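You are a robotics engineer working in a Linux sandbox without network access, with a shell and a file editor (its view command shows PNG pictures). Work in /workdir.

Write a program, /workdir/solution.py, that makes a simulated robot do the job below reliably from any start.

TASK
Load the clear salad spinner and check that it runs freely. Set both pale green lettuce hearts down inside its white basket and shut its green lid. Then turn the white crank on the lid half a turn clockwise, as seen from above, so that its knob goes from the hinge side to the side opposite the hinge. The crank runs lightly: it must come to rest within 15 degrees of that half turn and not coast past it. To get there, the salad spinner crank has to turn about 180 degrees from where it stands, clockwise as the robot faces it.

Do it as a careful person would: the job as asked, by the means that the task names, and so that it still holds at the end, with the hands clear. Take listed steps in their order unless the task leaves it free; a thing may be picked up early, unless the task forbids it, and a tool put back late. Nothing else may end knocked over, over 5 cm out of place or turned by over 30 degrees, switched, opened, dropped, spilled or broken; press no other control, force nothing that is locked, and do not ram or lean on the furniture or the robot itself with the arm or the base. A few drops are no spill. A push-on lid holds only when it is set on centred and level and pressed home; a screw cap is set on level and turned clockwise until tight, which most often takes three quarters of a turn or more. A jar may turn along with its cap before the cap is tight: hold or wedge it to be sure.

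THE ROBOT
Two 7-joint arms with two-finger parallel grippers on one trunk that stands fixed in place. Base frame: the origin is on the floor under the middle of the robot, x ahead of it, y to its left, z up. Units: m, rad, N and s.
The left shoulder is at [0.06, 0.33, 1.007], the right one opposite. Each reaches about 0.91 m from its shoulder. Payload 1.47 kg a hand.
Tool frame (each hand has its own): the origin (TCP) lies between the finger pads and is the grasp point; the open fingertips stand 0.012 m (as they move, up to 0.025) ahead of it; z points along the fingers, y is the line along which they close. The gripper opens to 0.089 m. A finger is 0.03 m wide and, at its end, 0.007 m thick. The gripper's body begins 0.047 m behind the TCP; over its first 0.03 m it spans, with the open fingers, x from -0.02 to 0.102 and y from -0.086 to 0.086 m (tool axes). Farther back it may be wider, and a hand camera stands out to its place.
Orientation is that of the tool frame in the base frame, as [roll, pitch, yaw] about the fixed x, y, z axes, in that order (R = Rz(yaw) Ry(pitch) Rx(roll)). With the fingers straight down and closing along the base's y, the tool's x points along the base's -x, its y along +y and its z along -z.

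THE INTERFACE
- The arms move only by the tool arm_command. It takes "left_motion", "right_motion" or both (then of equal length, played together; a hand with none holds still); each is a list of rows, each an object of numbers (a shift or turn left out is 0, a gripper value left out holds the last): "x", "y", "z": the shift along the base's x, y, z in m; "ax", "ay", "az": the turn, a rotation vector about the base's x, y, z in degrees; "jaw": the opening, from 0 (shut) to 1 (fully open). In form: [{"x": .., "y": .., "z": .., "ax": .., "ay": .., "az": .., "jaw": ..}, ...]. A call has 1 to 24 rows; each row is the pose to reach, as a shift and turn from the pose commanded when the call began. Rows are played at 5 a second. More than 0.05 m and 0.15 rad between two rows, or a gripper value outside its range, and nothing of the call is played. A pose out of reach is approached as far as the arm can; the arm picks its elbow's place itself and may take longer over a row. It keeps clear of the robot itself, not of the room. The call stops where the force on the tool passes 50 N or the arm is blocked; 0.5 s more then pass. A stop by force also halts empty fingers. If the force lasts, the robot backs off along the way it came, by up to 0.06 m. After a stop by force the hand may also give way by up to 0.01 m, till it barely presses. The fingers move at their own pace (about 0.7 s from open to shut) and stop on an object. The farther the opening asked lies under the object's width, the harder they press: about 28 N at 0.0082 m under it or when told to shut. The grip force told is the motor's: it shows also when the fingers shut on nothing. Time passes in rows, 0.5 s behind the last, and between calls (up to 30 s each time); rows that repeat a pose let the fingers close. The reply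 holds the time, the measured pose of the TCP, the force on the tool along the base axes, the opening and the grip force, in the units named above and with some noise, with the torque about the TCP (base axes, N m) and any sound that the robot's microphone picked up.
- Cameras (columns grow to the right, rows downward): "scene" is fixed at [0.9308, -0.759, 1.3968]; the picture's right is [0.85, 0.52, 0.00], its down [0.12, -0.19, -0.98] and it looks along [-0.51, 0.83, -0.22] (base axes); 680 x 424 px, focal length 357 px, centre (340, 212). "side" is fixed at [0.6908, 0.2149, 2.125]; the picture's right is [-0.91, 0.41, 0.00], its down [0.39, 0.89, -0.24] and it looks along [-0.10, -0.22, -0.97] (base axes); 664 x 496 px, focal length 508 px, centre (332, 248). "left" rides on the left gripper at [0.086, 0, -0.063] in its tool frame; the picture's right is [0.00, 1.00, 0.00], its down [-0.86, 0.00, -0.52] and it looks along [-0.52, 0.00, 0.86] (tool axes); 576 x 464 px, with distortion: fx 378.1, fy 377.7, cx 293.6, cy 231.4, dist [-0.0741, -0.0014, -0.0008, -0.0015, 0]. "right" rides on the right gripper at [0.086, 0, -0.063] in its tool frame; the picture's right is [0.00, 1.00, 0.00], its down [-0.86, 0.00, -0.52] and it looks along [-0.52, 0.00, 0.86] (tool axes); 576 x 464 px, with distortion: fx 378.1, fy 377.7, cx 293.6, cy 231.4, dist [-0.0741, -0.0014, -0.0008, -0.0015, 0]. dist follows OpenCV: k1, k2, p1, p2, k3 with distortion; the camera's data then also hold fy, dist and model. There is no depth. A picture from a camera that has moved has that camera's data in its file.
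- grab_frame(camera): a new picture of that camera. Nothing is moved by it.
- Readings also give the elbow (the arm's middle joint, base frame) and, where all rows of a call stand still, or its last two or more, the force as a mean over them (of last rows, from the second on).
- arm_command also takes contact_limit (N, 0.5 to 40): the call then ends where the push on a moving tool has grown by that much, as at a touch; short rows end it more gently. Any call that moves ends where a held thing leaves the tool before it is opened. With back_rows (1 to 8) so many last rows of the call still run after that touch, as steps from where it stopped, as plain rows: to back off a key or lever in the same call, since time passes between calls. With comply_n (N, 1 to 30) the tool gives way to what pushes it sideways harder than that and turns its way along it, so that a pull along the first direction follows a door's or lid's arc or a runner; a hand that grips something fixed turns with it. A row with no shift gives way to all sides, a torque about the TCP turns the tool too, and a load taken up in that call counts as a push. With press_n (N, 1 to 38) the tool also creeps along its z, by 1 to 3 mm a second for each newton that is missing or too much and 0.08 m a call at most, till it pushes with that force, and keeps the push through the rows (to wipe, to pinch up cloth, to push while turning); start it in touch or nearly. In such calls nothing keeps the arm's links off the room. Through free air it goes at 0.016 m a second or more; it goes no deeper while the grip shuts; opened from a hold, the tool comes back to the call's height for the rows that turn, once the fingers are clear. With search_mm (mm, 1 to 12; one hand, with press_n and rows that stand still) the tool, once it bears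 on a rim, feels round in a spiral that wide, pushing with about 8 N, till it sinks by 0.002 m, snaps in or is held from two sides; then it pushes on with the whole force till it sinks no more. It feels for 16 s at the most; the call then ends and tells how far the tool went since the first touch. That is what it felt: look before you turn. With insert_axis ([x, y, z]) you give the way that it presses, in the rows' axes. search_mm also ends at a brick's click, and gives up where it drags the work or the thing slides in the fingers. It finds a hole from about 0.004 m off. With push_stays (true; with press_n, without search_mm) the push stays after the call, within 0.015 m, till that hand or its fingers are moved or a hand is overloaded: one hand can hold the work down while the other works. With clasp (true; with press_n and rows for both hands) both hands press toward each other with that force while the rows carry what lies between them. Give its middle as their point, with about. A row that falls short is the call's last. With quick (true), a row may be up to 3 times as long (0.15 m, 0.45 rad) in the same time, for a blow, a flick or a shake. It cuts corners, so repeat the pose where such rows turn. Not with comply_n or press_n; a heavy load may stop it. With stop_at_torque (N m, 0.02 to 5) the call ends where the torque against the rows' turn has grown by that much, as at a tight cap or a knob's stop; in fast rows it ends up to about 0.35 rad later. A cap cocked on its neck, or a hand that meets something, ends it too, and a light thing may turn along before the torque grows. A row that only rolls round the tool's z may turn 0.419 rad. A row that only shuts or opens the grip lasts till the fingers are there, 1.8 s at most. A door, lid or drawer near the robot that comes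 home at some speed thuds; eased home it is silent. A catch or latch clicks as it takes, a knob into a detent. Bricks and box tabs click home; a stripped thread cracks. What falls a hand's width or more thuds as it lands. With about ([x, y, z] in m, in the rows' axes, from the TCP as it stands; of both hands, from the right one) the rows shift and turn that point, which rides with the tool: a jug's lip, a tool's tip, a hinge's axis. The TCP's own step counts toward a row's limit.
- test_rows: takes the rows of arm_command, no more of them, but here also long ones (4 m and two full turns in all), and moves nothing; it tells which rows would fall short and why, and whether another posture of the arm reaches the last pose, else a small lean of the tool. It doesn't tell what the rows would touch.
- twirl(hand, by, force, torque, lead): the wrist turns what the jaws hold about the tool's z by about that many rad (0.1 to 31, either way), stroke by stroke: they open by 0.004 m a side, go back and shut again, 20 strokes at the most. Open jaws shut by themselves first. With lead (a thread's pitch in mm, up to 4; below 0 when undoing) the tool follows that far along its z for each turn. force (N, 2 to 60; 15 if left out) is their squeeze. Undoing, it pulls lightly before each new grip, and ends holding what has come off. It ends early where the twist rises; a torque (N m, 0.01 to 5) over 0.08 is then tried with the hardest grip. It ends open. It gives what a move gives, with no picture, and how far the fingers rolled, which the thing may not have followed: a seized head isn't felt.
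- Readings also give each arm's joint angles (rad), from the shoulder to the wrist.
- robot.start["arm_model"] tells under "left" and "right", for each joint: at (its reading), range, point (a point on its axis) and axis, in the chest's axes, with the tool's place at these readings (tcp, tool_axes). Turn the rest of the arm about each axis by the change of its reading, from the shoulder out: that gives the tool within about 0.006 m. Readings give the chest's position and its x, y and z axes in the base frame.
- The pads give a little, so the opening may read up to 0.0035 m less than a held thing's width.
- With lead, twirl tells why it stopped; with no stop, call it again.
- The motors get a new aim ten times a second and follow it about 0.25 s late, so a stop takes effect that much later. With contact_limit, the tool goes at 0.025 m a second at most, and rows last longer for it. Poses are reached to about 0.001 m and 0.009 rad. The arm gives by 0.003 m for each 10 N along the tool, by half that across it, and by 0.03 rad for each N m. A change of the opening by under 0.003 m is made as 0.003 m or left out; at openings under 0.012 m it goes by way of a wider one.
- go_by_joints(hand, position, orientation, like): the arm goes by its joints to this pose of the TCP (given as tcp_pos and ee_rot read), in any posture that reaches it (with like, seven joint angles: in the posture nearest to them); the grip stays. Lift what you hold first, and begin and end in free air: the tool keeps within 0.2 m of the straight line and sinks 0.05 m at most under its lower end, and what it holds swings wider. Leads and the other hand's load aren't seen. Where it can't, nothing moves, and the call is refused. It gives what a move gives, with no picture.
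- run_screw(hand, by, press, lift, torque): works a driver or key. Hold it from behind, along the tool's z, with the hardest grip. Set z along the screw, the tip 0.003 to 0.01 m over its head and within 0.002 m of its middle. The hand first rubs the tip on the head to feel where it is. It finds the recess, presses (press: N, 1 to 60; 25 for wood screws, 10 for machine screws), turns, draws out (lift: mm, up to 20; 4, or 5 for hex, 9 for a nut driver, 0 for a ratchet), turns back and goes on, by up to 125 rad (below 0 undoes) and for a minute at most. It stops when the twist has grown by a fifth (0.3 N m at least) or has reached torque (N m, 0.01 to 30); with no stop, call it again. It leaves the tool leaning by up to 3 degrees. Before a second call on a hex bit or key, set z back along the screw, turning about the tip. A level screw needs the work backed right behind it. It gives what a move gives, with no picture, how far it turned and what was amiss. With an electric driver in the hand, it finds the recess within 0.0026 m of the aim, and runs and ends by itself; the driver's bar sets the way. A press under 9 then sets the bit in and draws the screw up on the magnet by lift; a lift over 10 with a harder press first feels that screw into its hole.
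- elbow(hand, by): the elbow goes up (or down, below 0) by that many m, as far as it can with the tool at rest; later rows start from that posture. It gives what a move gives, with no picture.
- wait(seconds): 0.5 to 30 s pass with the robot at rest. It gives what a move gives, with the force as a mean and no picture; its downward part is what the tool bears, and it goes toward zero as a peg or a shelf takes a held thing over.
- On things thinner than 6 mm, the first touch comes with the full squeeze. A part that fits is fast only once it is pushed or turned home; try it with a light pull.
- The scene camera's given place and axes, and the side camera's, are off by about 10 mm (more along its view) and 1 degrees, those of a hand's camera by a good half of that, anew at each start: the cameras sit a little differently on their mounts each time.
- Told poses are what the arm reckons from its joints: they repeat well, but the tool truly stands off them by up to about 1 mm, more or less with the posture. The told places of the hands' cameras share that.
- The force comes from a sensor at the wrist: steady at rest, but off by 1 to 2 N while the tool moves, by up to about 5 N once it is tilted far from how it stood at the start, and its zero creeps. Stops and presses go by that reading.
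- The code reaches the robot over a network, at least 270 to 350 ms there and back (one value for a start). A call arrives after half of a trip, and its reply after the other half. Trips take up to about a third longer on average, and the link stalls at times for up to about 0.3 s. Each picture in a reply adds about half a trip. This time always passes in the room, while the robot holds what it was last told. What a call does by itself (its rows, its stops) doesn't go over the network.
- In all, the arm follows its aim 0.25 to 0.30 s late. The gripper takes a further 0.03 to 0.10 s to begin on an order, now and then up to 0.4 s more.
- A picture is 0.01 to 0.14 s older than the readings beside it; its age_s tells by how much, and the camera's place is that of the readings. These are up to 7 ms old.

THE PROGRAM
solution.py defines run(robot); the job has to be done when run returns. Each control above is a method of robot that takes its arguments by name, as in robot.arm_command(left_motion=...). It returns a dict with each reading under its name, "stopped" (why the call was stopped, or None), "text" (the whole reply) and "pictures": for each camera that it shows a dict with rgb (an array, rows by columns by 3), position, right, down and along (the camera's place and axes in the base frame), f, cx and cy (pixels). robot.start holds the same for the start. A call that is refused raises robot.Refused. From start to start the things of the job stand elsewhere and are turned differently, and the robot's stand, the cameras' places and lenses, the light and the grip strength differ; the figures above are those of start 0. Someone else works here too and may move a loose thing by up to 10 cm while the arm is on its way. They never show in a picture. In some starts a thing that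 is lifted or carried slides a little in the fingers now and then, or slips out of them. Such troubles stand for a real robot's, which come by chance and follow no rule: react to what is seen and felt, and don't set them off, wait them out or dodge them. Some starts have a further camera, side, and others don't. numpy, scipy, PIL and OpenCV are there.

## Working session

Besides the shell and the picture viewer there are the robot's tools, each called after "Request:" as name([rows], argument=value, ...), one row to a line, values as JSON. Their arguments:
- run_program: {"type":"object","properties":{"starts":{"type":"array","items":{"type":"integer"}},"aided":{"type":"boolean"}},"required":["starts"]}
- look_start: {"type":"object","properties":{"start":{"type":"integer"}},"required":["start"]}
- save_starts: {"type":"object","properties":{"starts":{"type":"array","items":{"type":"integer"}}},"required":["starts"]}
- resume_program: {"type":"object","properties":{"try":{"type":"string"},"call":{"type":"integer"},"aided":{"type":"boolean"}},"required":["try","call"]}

Start 0 reads:
time: 0.0
left_tcp_pos: [0.3268, 0.3306, 1.229]
left_ee_rot: [3.142, -0.001, -3.14]
left_ft_force: [0.0, 0.0, 0.0]
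left_moment: [0.0, 0.0, 0.0]
left_width: 0.0888
left_gripper_force: 0.0
left_joint angles: [1.518, -0.895, -0.571, 1.695, -0.539, 2.183, -2.334]
left_elbow: [0.078, 0.5319, 1.2252]
right_tcp_pos: [0.3275, -0.3307, 1.2299]
right_ee_rot: [3.142, 0.002, 3.14]
right_ft_force: [0.0, 0.0, 0.0]
right_moment: [0.0, 0.0, 0.0]
right_width: 0.0888
right_gripper_force: 0.1
right_joint angles: [1.052, -0.702, -0.497, 1.73, -0.351, 2.025, -2.641]
right_elbow: [0.006, -0.4761, 1.2609]
chest position: [0.0, -0.0, 1.007]
chest axes: [[1.0, 0.0, 0.0], [0.0, 1.0, 0.0], [0.0, 0.0, 1.0]]
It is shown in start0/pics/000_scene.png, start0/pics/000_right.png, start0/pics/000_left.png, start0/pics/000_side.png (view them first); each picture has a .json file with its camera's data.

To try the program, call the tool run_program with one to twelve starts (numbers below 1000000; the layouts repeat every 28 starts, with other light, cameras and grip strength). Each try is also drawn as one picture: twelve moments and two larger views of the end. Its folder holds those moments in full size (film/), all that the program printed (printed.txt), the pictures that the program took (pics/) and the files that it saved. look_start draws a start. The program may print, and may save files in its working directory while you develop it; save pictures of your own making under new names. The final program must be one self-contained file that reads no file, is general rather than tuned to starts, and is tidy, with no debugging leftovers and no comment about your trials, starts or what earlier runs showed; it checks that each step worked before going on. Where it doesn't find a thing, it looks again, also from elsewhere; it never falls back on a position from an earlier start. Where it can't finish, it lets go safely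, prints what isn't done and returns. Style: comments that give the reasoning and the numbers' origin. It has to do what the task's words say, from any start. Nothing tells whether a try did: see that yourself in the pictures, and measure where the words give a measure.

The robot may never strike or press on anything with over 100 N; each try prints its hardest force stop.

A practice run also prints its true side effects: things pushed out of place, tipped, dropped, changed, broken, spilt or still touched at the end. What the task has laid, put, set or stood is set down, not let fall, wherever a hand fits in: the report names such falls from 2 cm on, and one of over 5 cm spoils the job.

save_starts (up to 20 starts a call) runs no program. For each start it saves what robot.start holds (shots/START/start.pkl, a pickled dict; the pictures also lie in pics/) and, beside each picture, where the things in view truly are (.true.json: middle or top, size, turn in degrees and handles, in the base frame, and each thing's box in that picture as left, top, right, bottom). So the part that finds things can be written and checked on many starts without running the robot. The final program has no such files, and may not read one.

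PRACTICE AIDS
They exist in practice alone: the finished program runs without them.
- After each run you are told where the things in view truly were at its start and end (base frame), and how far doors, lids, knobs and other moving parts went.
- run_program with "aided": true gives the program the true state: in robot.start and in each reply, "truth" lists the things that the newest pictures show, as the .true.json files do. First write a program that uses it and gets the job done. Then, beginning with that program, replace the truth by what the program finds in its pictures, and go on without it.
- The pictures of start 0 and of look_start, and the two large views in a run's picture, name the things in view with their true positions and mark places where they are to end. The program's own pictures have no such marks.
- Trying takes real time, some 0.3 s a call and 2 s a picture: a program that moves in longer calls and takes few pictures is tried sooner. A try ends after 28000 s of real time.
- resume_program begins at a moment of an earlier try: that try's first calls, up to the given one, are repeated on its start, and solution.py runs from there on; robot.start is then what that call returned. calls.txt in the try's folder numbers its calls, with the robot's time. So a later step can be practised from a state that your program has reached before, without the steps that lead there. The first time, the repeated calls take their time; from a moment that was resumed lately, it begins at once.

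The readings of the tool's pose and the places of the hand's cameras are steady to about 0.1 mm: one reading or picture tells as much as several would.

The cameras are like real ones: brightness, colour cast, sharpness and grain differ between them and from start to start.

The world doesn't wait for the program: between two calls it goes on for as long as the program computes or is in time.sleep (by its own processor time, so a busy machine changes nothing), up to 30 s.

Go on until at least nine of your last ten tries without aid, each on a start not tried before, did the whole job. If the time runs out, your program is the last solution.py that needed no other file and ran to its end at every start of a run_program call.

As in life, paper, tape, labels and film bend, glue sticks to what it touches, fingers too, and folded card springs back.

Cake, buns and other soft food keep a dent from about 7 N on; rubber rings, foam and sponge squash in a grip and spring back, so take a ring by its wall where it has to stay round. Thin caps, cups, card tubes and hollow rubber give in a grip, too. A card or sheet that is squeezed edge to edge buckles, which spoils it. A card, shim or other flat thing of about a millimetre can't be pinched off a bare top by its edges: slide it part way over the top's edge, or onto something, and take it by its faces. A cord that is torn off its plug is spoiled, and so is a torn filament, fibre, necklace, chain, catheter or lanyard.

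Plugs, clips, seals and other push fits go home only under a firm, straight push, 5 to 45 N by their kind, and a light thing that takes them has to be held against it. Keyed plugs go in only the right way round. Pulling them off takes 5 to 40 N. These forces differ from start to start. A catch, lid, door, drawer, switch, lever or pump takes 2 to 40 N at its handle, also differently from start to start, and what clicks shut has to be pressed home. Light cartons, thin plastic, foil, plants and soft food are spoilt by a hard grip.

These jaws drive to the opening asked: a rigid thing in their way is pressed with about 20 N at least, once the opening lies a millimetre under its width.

```bash
cd /workdir; ls -laR . | head -50; for f in start0/pics/*.json; do echo $f; cat $f; echo; done; nproc; free -g; python3 -c "import numpy, scipy, cv2, PIL, sys; print(sys.version, numpy.__version__, scipy.__version__, cv2.__version__)"
```

```text
.:
total 16
drwxr-xr-x  4 agent agent 4096 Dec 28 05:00 .
drwxr-xr-x 22 root  root  4096 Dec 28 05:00 ..
drwxr-xr-x  2 agent agent 4096 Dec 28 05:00 pics
drwxr-xr-x  3 agent agent 4096 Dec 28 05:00 start0

./pics:
total 8
drwxr-xr-x 2 agent agent 4096 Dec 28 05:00 .
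drwxr-xr-x 4 agent agent 4096 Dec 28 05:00 ..

./start0:
total 12
drwxr-xr-x 3 agent agent 4096 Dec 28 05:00 .
drwxr-xr-x 4 agent agent 4096 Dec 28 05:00 ..
drwxr-xr-x 2 agent agent 4096 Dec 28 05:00 pics

./start0/pics:
total 1844
drwxr-xr-x 2 agent agent   4096 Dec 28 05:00 .
drwxr-xr-x 3 agent agent   4096 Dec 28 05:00 ..
-rw-r--r-- 1 agent agent    275 Jan  1  1970 000_left.json
-rw-r--r-- 1 agent agent 403057 Jan  1  1970 000_left.png
-rw-r--r-- 1 agent agent    278 Jan  1  1970 000_right.json
-rw-r--r-- 1 agent agent 352590 Jan  1  1970 000_right.png
-rw-r--r-- 1 agent agent    196 Jan  1  1970 000_scene.json
-rw-r--r-- 1 agent agent 474614 Jan  1  1970 000_scene.png
-rw-r--r-- 1 agent agent    195 Jan  1  1970 000_side.json
-rw-r--r-- 1 agent agent 624799 Jan  1  1970 000_side.png
start0/pics/000_left.json
{"position": [0.2404, 0.3301, 1.2917], "right": [-0.002, 1.0, 0.0001], "down": [0.8564, 0.0017, 0.5164], "along": [0.5164, 0.0011, -0.8564], "f": 378.1, "cx": 293.6, "cy": 231.4, "fy": 377.7, "dist": [-0.0741, -0.0014, -0.0008, -0.0015, 0], "model": "radial", "age_s": 0.091}
start0/pics/000_right.json
{"position": [0.2406, -0.3309, 1.2909], "right": [0.0014, 1.0, 0.0003], "down": [0.8545, -0.0013, 0.5195], "along": [0.5195, -0.0005, -0.8545], "f": 378.1, "cx": 293.6, "cy": 231.4, "fy": 377.7, "dist": [-0.0741, -0.0014, -0.0008, -0.0015, 0], "model": "radial", "age_s": 0.098}
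start0/pics/000_scene.json
{"position": [0.9308, -0.759, 1.3968], "right": [0.8527, 0.5224, 0.0], "down": [0.115, -0.1877, -0.9755], "along": [-0.5096, 0.8318, -0.2201], "f": 357.3, "cx": 340.0, "cy": 212.0, "age_s": 0.114}
start0/pics/000_side.json
{"position": [0.6908, 0.2149, 2.125], "right": [-0.9134, 0.407, 0.0], "down": [0.3946, 0.8856, -0.245], "along": [-0.0997, -0.2238, -0.9695], "f": 508.2, "cx": 332.0, "cy": 248.0, "age_s": 0.097}
2
               total        used        free      shared  buff/cache   available
Mem:               3           0           3           0           0           3
Swap:              0           0           0
3.13.15 (main, Aug  5 2026, 12:25:43) [GCC 15.3.0] 2.3.5 1.16.1 4.12.0
```

View /workdir/start0/pics/000_scene.png

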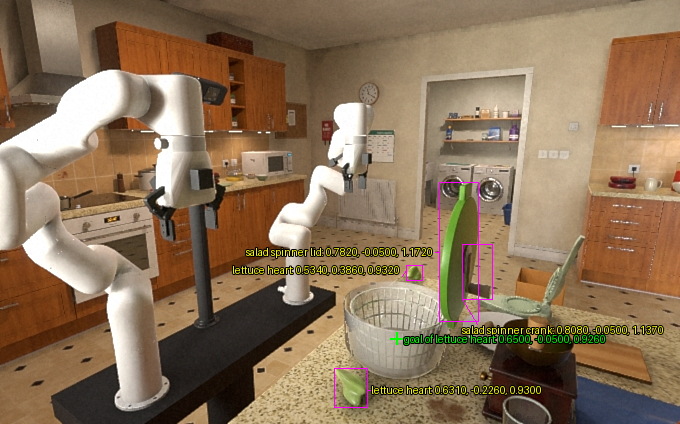

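View /workdir/start0/pics/000_right.png

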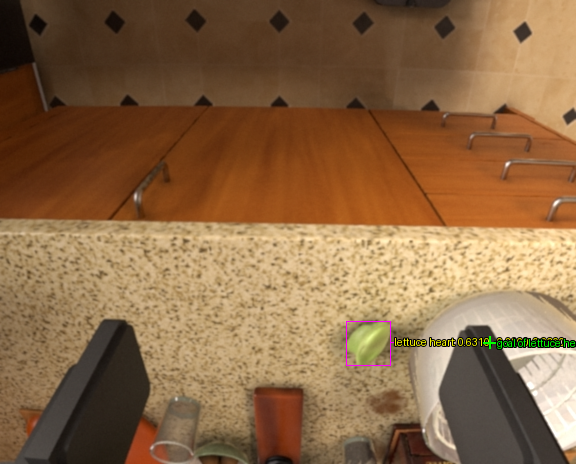

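View /workdir/start0/pics/000_left.png

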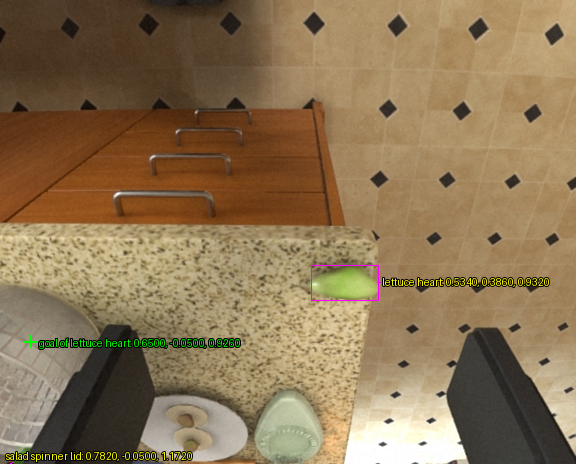

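View /workdir/start0/pics/000_side.png

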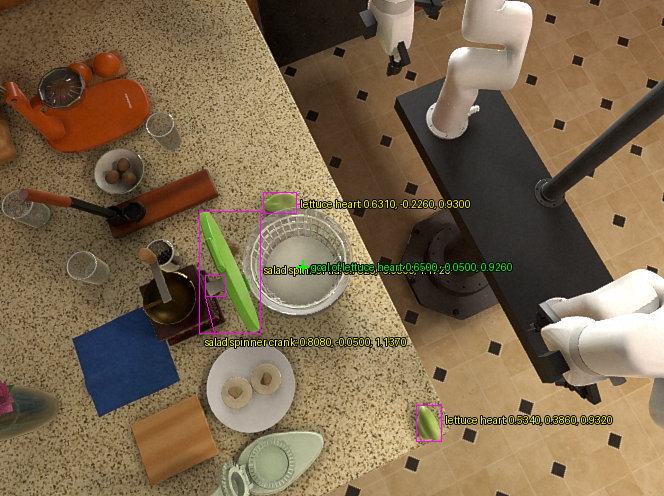

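Request:
save_starts(starts=[0,1,2,3,4,5,6,7,8,9,10,11,12,13,14,15,16,17,18,19])

```text
shots/0: start.pkl, pics/000_scene.true.json, pics/000_right.true.json, pics/000_left.true.json, pics/000_side.true.json
shots/1: start.pkl, pics/000_scene.true.json, pics/000_right.true.json, pics/000_left.true.json, pics/000_side.true.json
shots/2: start.pkl, pics/000_scene.true.json, pics/000_right.true.json, pics/000_left.true.json, pics/000_side.true.json
shots/3: start.pkl, pics/000_scene.true.json, pics/000_right.true.json, pics/000_left.true.json, pics/000_side.true.json
shots/4: start.pkl, pics/000_scene.true.json, pics/000_right.true.json, pics/000_left.true.json, pics/000_side.true.json
shots/5: start.pkl, pics/000_scene.true.json, pics/000_right.true.json, pics/000_left.true.json, pics/000_side.true.json
shots/6: start.pkl, pics/000_scene.true.json, pics/000_right.true.json, pics/000_left.true.json, pics/000_side.true.json
shots/7: start.pkl, pics/000_scene.true.json, pics/000_right.true.json, pics/000_left.true.json, pics/000_side.true.json
shots/8: start.pkl, pics/000_scene.true.json, pics/000_right.true.json, pics/000_left.true.json, pics/000_side.true.json
shots/9: start.pkl, pics/000_scene.true.json, pics/000_right.true.json, pics/000_left.true.json, pics/000_side.true.json
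shots/10: start.pkl, pics/000_scene.true.json, pics/000_right.true.json, pics/000_left.true.json, pics/000_side.true.json
shots/11: start.pkl, pics/000_scene.true.json, pics/000_right.true.json, pics/000_left.true.json, pics/000_side.true.json
shots/12: start.pkl, pics/000_scene.true.json, pics/000_right.true.json, pics/000_left.true.json, pics/000_side.true.json
shots/13: start.pkl, pics/000_scene.true.json, pics/000_right.true.json, pics/000_left.true.json, pics/000_side.true.json
shots/14: start.pkl, pics/000_scene.true.json, pics/000_right.true.json, pics/000_left.true.json, pics/000_side.true.json
shots/15: start.pkl, pics/000_scene.true.json, pics/000_right.true.json, pics/000_left.true.json, pics/000_side.true.json
shots/16: start.pkl, pics/000_scene.true.json, pics/000_right.true.json, pics/000_left.true.json, pics/000_side.true.json
shots/17: start.pkl, pics/000_scene.true.json, pics/000_right.true.json, pics/000_left.true.json, pics/000_side.true.json
shots/18: start.pkl, pics/000_scene.true.json, pics/000_right.true.json, pics/000_left.true.json, pics/000_side.true.json
shots/19: start.pkl, pics/000_scene.true.json, pics/000_right.true.json, pics/000_left.true.json, pics/000_side.true.json
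```

Request:
save_starts(starts=[20,21,22,23,24,25,26,27,28,29,30,31,32,33,34,35,36,37,38,39])

```text
shots/20: start.pkl, pics/000_scene.true.json, pics/000_right.true.json, pics/000_left.true.json, pics/000_side.true.json
shots/21: start.pkl, pics/000_scene.true.json, pics/000_right.true.json, pics/000_left.true.json, pics/000_side.true.json
shots/22: start.pkl, pics/000_scene.true.json, pics/000_right.true.json, pics/000_left.true.json, pics/000_side.true.json
shots/23: start.pkl, pics/000_scene.true.json, pics/000_right.true.json, pics/000_left.true.json, pics/000_side.true.json
shots/24: start.pkl, pics/000_scene.true.json, pics/000_right.true.json, pics/000_left.true.json, pics/000_side.true.json
shots/25: start.pkl, pics/000_scene.true.json, pics/000_right.true.json, pics/000_left.true.json, pics/000_side.true.json
shots/26: start.pkl, pics/000_scene.true.json, pics/000_right.true.json, pics/000_left.true.json, pics/000_side.true.json
shots/27: start.pkl, pics/000_scene.true.json, pics/000_right.true.json, pics/000_left.true.json, pics/000_side.true.json
shots/28: start.pkl, pics/000_scene.true.json, pics/000_right.true.json, pics/000_left.true.json, pics/000_side.true.json
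shots/29: start.pkl, pics/000_scene.true.json, pics/000_right.true.json, pics/000_left.true.json, pics/000_side.true.json
shots/30: start.pkl, pics/000_scene.true.json, pics/000_right.true.json, pics/000_left.true.json, pics/000_side.true.json
shots/31: start.pkl, pics/000_scene.true.json, pics/000_right.true.json, pics/000_left.true.json, pics/000_side.true.json
shots/32: start.pkl, pics/000_scene.true.json, pics/000_right.true.json, pics/000_left.true.json, pics/000_side.true.json
shots/33: start.pkl, pics/000_scene.true.json, pics/000_right.true.json, pics/000_left.true.json, pics/000_side.true.json
shots/34: start.pkl, pics/000_scene.true.json, pics/000_right.true.json, pics/000_left.true.json, pics/000_side.true.json
shots/35: start.pkl, pics/000_scene.true.json, pics/000_right.true.json, pics/000_left.true.json, pics/000_side.true.json
shots/36: start.pkl, pics/000_scene.true.json, pics/000_right.true.json, pics/000_left.true.json, pics/000_side.true.json
shots/37: start.pkl, pics/000_scene.true.json, pics/000_right.true.json, pics/000_left.true.json, pics/000_side.true.json
shots/38: start.pkl, pics/000_scene.true.json, pics/000_right.true.json, pics/000_left.true.json, pics/000_side.true.json
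shots/39: start.pkl, pics/000_scene.true.json, pics/000_right.true.json, pics/000_left.true.json, pics/000_side.true.json
```

```bash
cd /workdir; ls -R shots/0; for f in shots/0/pics/*.true.json; do echo $f; cat $f; echo; done; python3 -c "
import pickle, numpy as np
d=pickle.load(open('shots/0/start.pkl','rb'))
for k,v in d.items():
    if k=='pictures':
        for c,p in v.items():
            print(c,{kk:(vv if kk!='rgb' else vv.shape) for kk,vv in p.items()})
    else: print(k,repr(v))
"
```

```text
shots/0:
pics
start.pkl

shots/0/pics:
000_left.json
000_left.png
000_left.true.json
000_right.json
000_right.png
000_right.true.json
000_scene.json
000_scene.png
000_scene.true.json
000_side.json
000_side.png
000_side.true.json
shots/0/pics/000_left.true.json
{"time_s": 0.0, "things": [{"name": "lettuce heart", "centre": [0.534, 0.386, 0.932], "size": [0.085, 0.05, 0.046], "yaw": -85.0, "tilt": 7, "foot_top_z": [0.904, 0.96], "box": [311, 265, 378, 300]}, {"name": "salad spinner basket inside", "top": [0.65, -0.05, 0.926], "size": [0.15, 0.15], "yaw": -90.0}, {"name": "lettuce heart", "centre": [0.631, -0.226, 0.93], "size": [0.085, 0.05, 0.046], "yaw": 162.0, "tilt": 15, "foot_top_z": [0.901, 0.959]}, {"name": "salad spinner lid", "centre": [0.782, -0.05, 1.172], "handles": [[0.782, -0.05, 1.306]], "moves": "turns", "axis": [0.0, 1.0, 0.0], "pivot": [0.778, -0.05, 1.04], "now": 90.0, "shut_open": [0.0, 100.0], "box": [6, 465, 21, 468]}, {"name": "salad spinner crank", "centre": [0.808, -0.05, 1.137], "handles": [[0.827, -0.05, 1.108]], "moves": "turns", "axis": [-1.0, 0.0, 0.0], "pivot": [0.793, -0.05, 1.168], "now": -90.0, "shut_open": [0.0, 360.0]}]}
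shots/0/pics/000_right.true.json
{"time_s": 0.0, "things": [{"name": "lettuce heart", "centre": [0.534, 0.386, 0.932], "size": [0.085, 0.05, 0.046], "yaw": -85.0, "tilt": 7, "foot_top_z": [0.904, 0.96]}, {"name": "salad spinner basket inside", "top": [0.65, -0.05, 0.926], "size": [0.15, 0.15], "yaw": -90.0}, {"name": "lettuce heart", "centre": [0.631, -0.226, 0.93], "size": [0.085, 0.05, 0.046], "yaw": 162.0, "tilt": 15, "foot_top_z": [0.901, 0.959], "box": [346, 321, 390, 365]}, {"name": "salad spinner lid", "centre": [0.782, -0.05, 1.172], "handles": [[0.782, -0.05, 1.306]], "moves": "turns", "axis": [0.0, 1.0, 0.0], "pivot": [0.778, -0.05, 1.04], "now": 90.0, "shut_open": [0.0, 100.0]}, {"name": "salad spinner crank", "centre": [0.808, -0.05, 1.137], "handles": [[0.827, -0.05, 1.108]], "moves": "turns", "axis": [-1.0, 0.0, 0.0], "pivot": [0.793, -0.05, 1.168], "now": -90.0, "shut_open": [0.0, 360.0]}]}
shots/0/pics/000_scene.true.json
{"time_s": 0.0, "things": [{"name": "lettuce heart", "centre": [0.534, 0.386, 0.932], "size": [0.085, 0.05, 0.046], "yaw": -85.0, "tilt": 7, "foot_top_z": [0.904, 0.96], "box": [406, 265, 422, 280]}, {"name": "salad spinner basket inside", "top": [0.65, -0.05, 0.926], "size": [0.15, 0.15], "yaw": -90.0}, {"name": "lettuce heart", "centre": [0.631, -0.226, 0.93], "size": [0.085, 0.05, 0.046], "yaw": 162.0, "tilt": 15, "foot_top_z": [0.901, 0.959], "box": [334, 368, 367, 407]}, {"name": "salad spinner lid", "centre": [0.782, -0.05, 1.172], "handles": [[0.782, -0.05, 1.306]], "moves": "turns", "axis": [0.0, 1.0, 0.0], "pivot": [0.778, -0.05, 1.04], "now": 90.0, "shut_open": [0.0, 100.0], "box": [439, 182, 478, 321]}, {"name": "salad spinner crank", "centre": [0.808, -0.05, 1.137], "handles": [[0.827, -0.05, 1.108]], "moves": "turns", "axis":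 [-1.0, 0.0, 0.0], "pivot": [0.793, -0.05, 1.168], "now": -90.0, "shut_open": [0.0, 360.0], "box": [462, 244, 492, 299]}]}
shots/0/pics/000_side.true.json
{"time_s": 0.0, "things": [{"name": "lettuce heart", "centre": [0.534, 0.386, 0.932], "size": [0.085, 0.05, 0.046], "yaw": -85.0, "tilt": 7, "foot_top_z": [0.904, 0.96], "box": [416, 405, 441, 441]}, {"name": "salad spinner basket inside", "top": [0.65, -0.05, 0.926], "size": [0.15, 0.15], "yaw": -90.0}, {"name": "lettuce heart", "centre": [0.631, -0.226, 0.93], "size": [0.085, 0.05, 0.046], "yaw": 162.0, "tilt": 15, "foot_top_z": [0.901, 0.959], "box": [263, 192, 296, 213]}, {"name": "salad spinner lid", "centre": [0.782, -0.05, 1.172], "handles": [[0.782, -0.05, 1.306]], "moves": "turns", "axis": [0.0, 1.0, 0.0], "pivot": [0.778, -0.05, 1.04], "now": 90.0, "shut_open": [0.0, 100.0], "box": [199, 211, 260, 333]}, {"name": "salad spinner crank", "centre": [0.808, -0.05, 1.137], "handles": [[0.827, -0.05, 1.108]], "moves": "turns", "axis": [-1.0, 0.0, 0.0], "pivot": [0.793, -0.05, 1.168], "now": -90.0, "shut_open": [0.0, 360.0], "box": [205, 275, 225, 296]}]}
stopped None
text 'time: 0.0\nleft_tcp_pos: [0.3268, 0.3306, 1.229]\nleft_ee_rot: [3.142, -0.001, -3.14]\nleft_ft_force: [0.0, 0.0, 0.0]\nleft_moment: [0.0, 0.0, 0.0]\nleft_width: 0.0888\nleft_gripper_force: 0.0\nleft_joint angles: [1.518, -0.895, -0.571, 1.695, -0.539, 2.183, -2.334]\nleft_elbow: [0.078, 0.5319, 1.2252]\nright_tcp_pos: [0.3275, -0.3307, 1.2299]\nright_ee_rot: [3.142, 0.002, 3.14]\nright_ft_force: [0.0, 0.0, 0.0]\nright_moment: [0.0, 0.0, 0.0]\nright_width: 0.0888\nright_gripper_force: 0.1\nright_joint angles: [1.052, -0.702, -0.497, 1.73, -0.351, 2.025, -2.641]\nright_elbow: [0.006, -0.4761, 1.2609]\nchest position: [0.0, -0.0, 1.007]\nchest axes: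 [[1.0, 0.0, 0.0], [0.0, 1.0, 0.0], [0.0, 0.0, 1.0]]'
time 0.0
left_tcp_pos [0.3268, 0.3306, 1.229]
left_ee_rot [3.142, -0.001, -3.14]
left_ft_force [0.0, 0.0, 0.0]
left_moment [0.0, 0.0, 0.0]
left_width 0.0888
left_gripper_force 0.0
left_joint angles [1.518, -0.895, -0.571, 1.695, -0.539, 2.183, -2.334]
left_elbow [0.078, 0.5319, 1.2252]
right_tcp_pos [0.3275, -0.3307, 1.2299]
right_ee_rot [3.142, 0.002, 3.14]
right_ft_force [0.0, 0.0, 0.0]
right_moment [0.0, 0.0, 0.0]
right_width 0.0888
right_gripper_force 0.1
right_joint angles [1.052, -0.702, -0.497, 1.73, -0.351, 2.025, -2.641]
right_elbow [0.006, -0.4761, 1.2609]
chest position [0.0, -0.0, 1.007]
chest axes [[1.0, 0.0, 0.0], [0.0, 1.0, 0.0], [0.0, 0.0, 1.0]]
scene {'position': array([ 0.9308, -0.759 ,  1.3968]), 'right': array([0.8527, 0.5224, 0.    ]), 'down': array([ 0.115 , -0.1877, -0.9755]), 'along': array([-0.5096,  0.8318, -0.2201]), 'f': 357.3, 'cx': 340.0, 'cy': 212.0, 'age_s': 0.114, 'rgb': (424, 680, 3)}
right {'position': array([ 0.2406, -0.3309,  1.2909]), 'right': array([1.4e-03, 1.0e+00, 3.0e-04]), 'down': array([ 0.8545, -0.0013,  0.5195]), 'along': array([ 5.195e-01, -5.000e-04, -8.545e-01]), 'f': 378.1, 'cx': 293.6, 'cy': 231.4, 'fy': 377.7, 'dist': array([-0.0741, -0.0014, -0.0008, -0.0015,  0.    ]), 'model': 'radial', 'age_s': 0.098, 'rgb': (464, 576, 3)}
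left {'position': array([0.2404, 0.3301, 1.2917]), 'right': array([-2.e-03,  1.e+00,  1.e-04]), 'down': array([0.8564, 0.0017, 0.5164]), 'along': array([ 0.5164,  0.0011, -0.8564]), 'f': 378.1, 'cx': 293.6, 'cy': 231.4, 'fy': 377.7, 'dist': array([-0.0741, -0.0014, -0.0008, -0.0015,  0.    ]), 'model': 'radial', 'age_s': 0.091, 'rgb': (464, 576, 3)}
side {'position': array([0.6908, 0.2149, 2.125 ]), 'right': array([-0.9134,  0.407 ,  0.    ]), 'down': array([ 0.3946,  0.8856, -0.245 ]), 'along': array([-0.0997, -0.2238, -0.9695]), 'f': 508.2, 'cx': 332.0, 'cy': 248.0, 'age_s': 0.097, 'rgb': (496, 664, 3)}
arm_model {'left': {'at': [1.51844, -0.89518, -0.57055, 1.69471, -0.53931, 2.18341, -2.33403], 'range': [[-3.05433, 3.05433], [-2.02458, 2.05949], [-3.05433, 3.05433], [-0.05236, 3.15905], [-3.05433, 3.05433], [-1.65806, 3.10669], [-3.05433, 3.05433]], 'point': [[0.06, 0.33, 0.0], [0.06, 0.33, 0.0], [0.048, 0.5583, 0.1832], [0.0778, 0.5322, 0.2177], [0.2745, 0.3854, 0.4688], [0.2745, 0.3854, 0.4688], [0.327, 0.3305, 0.3718]], 'axis': [[0.0, 0.0, -1.0], [0.9986, 0.0524, 0.0], [0.0409, -0.7792, -0.6254], [0.8227, 0.3814, -0.4214], [-0.5676, 0.5898, -0.5744], [0.7211, 0.6928, -0.0012], [0.0014, 0.0003, 1.0]], 'slides': [False, False, False, False, False, False, False], 'tcp': [0.3268, 0.3305, 0.222], 'tool_axes': [[-1.0, -0.0021, 0.0014], [-0.0021, 1.0, -0.0003], [-0.0014, -0.0003, -1.0]]}, 'right': {'at': [1.05296, -0.70197, -0.49724, 1.7298, -0.35133, 2.02388, -2.63981], 'range': [[-3.05433, 3.05433], [-2.02458, 2.05949], [-3.05433, 3.05433], [-0.05236, 3.15905], [-3.05433, 3.05433], [-1.65806, 3.10669], [-3.05433, 3.05433]], 'point': [[0.06, -0.33, 0.0], [0.06, -0.33, 0.0], [-0.0337, -0.4944, 0.2237], [0.0055, -0.4762, 0.2535], [0.2601, -0.3671, 0.4694], [0.2601, -0.3671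, 0.4694], [0.327, -0.3307, 0.3726]], 'axis': [[0.0, 0.0, 1.0], [-0.8689, 0.495, 0.0], [-0.3197, -0.5611, 0.7635], [-0.5833, 0.7516, 0.3081], [0.7879, 0.4314, 0.4395], [-0.4797, 0.8774, -0.0011], [0.0023, -0.0001, -1.0]], 'slides': [False, False, False, False, False, False, False], 'tcp': [0.3273, -0.3307, 0.2228], 'tool_axes': [[-1.0, 0.0013, -0.0023], [0.0013, 1.0, 0.0], [0.0023, -0.0001, -1.0]]}}
```

```bash
cd /workdir; python3 -c "
import pickle, json, numpy as np
for s in range(40):
    d=pickle.load(open(f'shots/{s}/start.pkl','rb'))
    t=json.load(open(f'shots/{s}/pics/000_scene.true.json'))['things']
    print('==',s,list(d['pictures']), d['left_tcp_pos'], d['right_tcp_pos'], d['chest position'], 'scene',d['pictures']['scene']['position'])
    for x in t:
        if 'lettuce' in x['name']: print('   L',x['centre'],x['size'],x['yaw'],x['tilt'],x['foot_top_z'])
        elif 'basket' in x['name']: print('   B',x['top'],x['size'],x['yaw'])
        else: print('   ',x['name'][14:],x['centre'],x['handles'],x['axis'],x['pivot'],x['now'],x['shut_open'])
"
```

```text
== 0 ['scene', 'right', 'left', 'side'] [0.3268, 0.3306, 1.229] [0.3275, -0.3307, 1.2299] [0.0, -0.0, 1.007] scene [ 0.9308 -0.759   1.3968]
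   L [0.534, 0.386, 0.932] [0.085, 0.05, 0.046] -85.0 7 [0.904, 0.96]
   B [0.65, -0.05, 0.926] [0.15, 0.15] -90.0
   L [0.631, -0.226, 0.93] [0.085, 0.05, 0.046] 162.0 15 [0.901, 0.959]
    lid [0.782, -0.05, 1.172] [[0.782, -0.05, 1.306]] [0.0, 1.0, 0.0] [0.778, -0.05, 1.04] 90.0 [0.0, 100.0]
    crank [0.808, -0.05, 1.137] [[0.827, -0.05, 1.108]] [-1.0, 0.0, 0.0] [0.793, -0.05, 1.168] -90.0 [0.0, 360.0]
== 1 ['scene', 'right', 'left', 'side'] [0.4337, 0.3299, 1.2295] [0.3272, -0.3299, 1.2295] [-0.0, 0.0, 1.0071] scene [1.2483 0.5417 1.3964]
   L [0.628, 0.28, 0.932] [0.085, 0.05, 0.046] -138.0 7 [0.904, 0.96]
   B [0.65, -0.05, 0.926] [0.15, 0.15] -90.0
   L [0.631, -0.443, 0.93] [0.085, 0.05, 0.046] -150.0 15 [0.901, 0.959]
    lid [0.782, -0.05, 1.172] [[0.782, -0.05, 1.306]] [0.0, 1.0, 0.0] [0.778, -0.05, 1.04] 90.0 [0.0, 100.0]
    crank [0.808, -0.05, 1.137] [[0.827, -0.05, 1.108]] [-1.0, 0.0, 0.0] [0.793, -0.05, 1.168] -90.0 [0.0, 360.0]
== 2 ['scene', 'right', 'left', 'side'] [0.3267, 0.3296, 1.2298] [0.3269, -0.3298, 1.2295] [0.0002, -0.0001, 1.007] scene [0.7155 1.2167 1.6499]
   L [0.579, 0.345, 0.932] [0.085, 0.05, 0.046] -90.0 7 [0.904, 0.96]
   B [0.65, 0.05, 0.926] [0.15, 0.15] -90.0
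   L [0.657, -0.306, 0.93] [0.085, 0.05, 0.046] 2.0 15 [0.901, 0.959]
    lid [0.782, 0.05, 1.172] [[0.782, 0.05, 1.306]] [0.0, 1.0, 0.0] [0.778, 0.05, 1.04] 90.0 [0.0, 100.0]
    crank [0.808, 0.05, 1.137] [[0.827, 0.05, 1.108]] [-1.0, 0.0, 0.0] [0.793, 0.05, 1.168] -90.0 [0.0, 360.0]
== 3 ['scene', 'right', 'left', 'side'] [0.3272, 0.3304, 1.2298] [0.3269, -0.3301, 1.2297] [0.0001, 0.0001, 1.007] scene [-0.004   0.9984  1.5507]
   L [0.376, 0.557, 0.932] [0.085, 0.05, 0.046] 26.0 7 [0.904, 0.96]
   B [0.495, 0.424, 0.926] [0.15, 0.15] -45.0
   L [0.684, 0.123, 0.93] [0.085, 0.05, 0.046] 27.0 15 [0.901, 0.959]
    lid [0.589, 0.518, 1.172] [[0.588, 0.518, 1.306]] [-0.71, 0.71, 0.0] [0.585, 0.515, 1.04] 90.0 [0.0, 100.0]
    crank [0.607, 0.536, 1.137] [[0.62, 0.549, 1.108]] [-0.71, -0.71, 0.0] [0.596, 0.525, 1.168] -90.0 [0.0, 360.0]Traceback (most recent call last):
  File "<string>", line 9, in <module>
    elif 'basket' in x['name']: print('   B',x['top'],x['size'],x['yaw'])
                                             ~^^^^^^^
KeyError: 'top'
```

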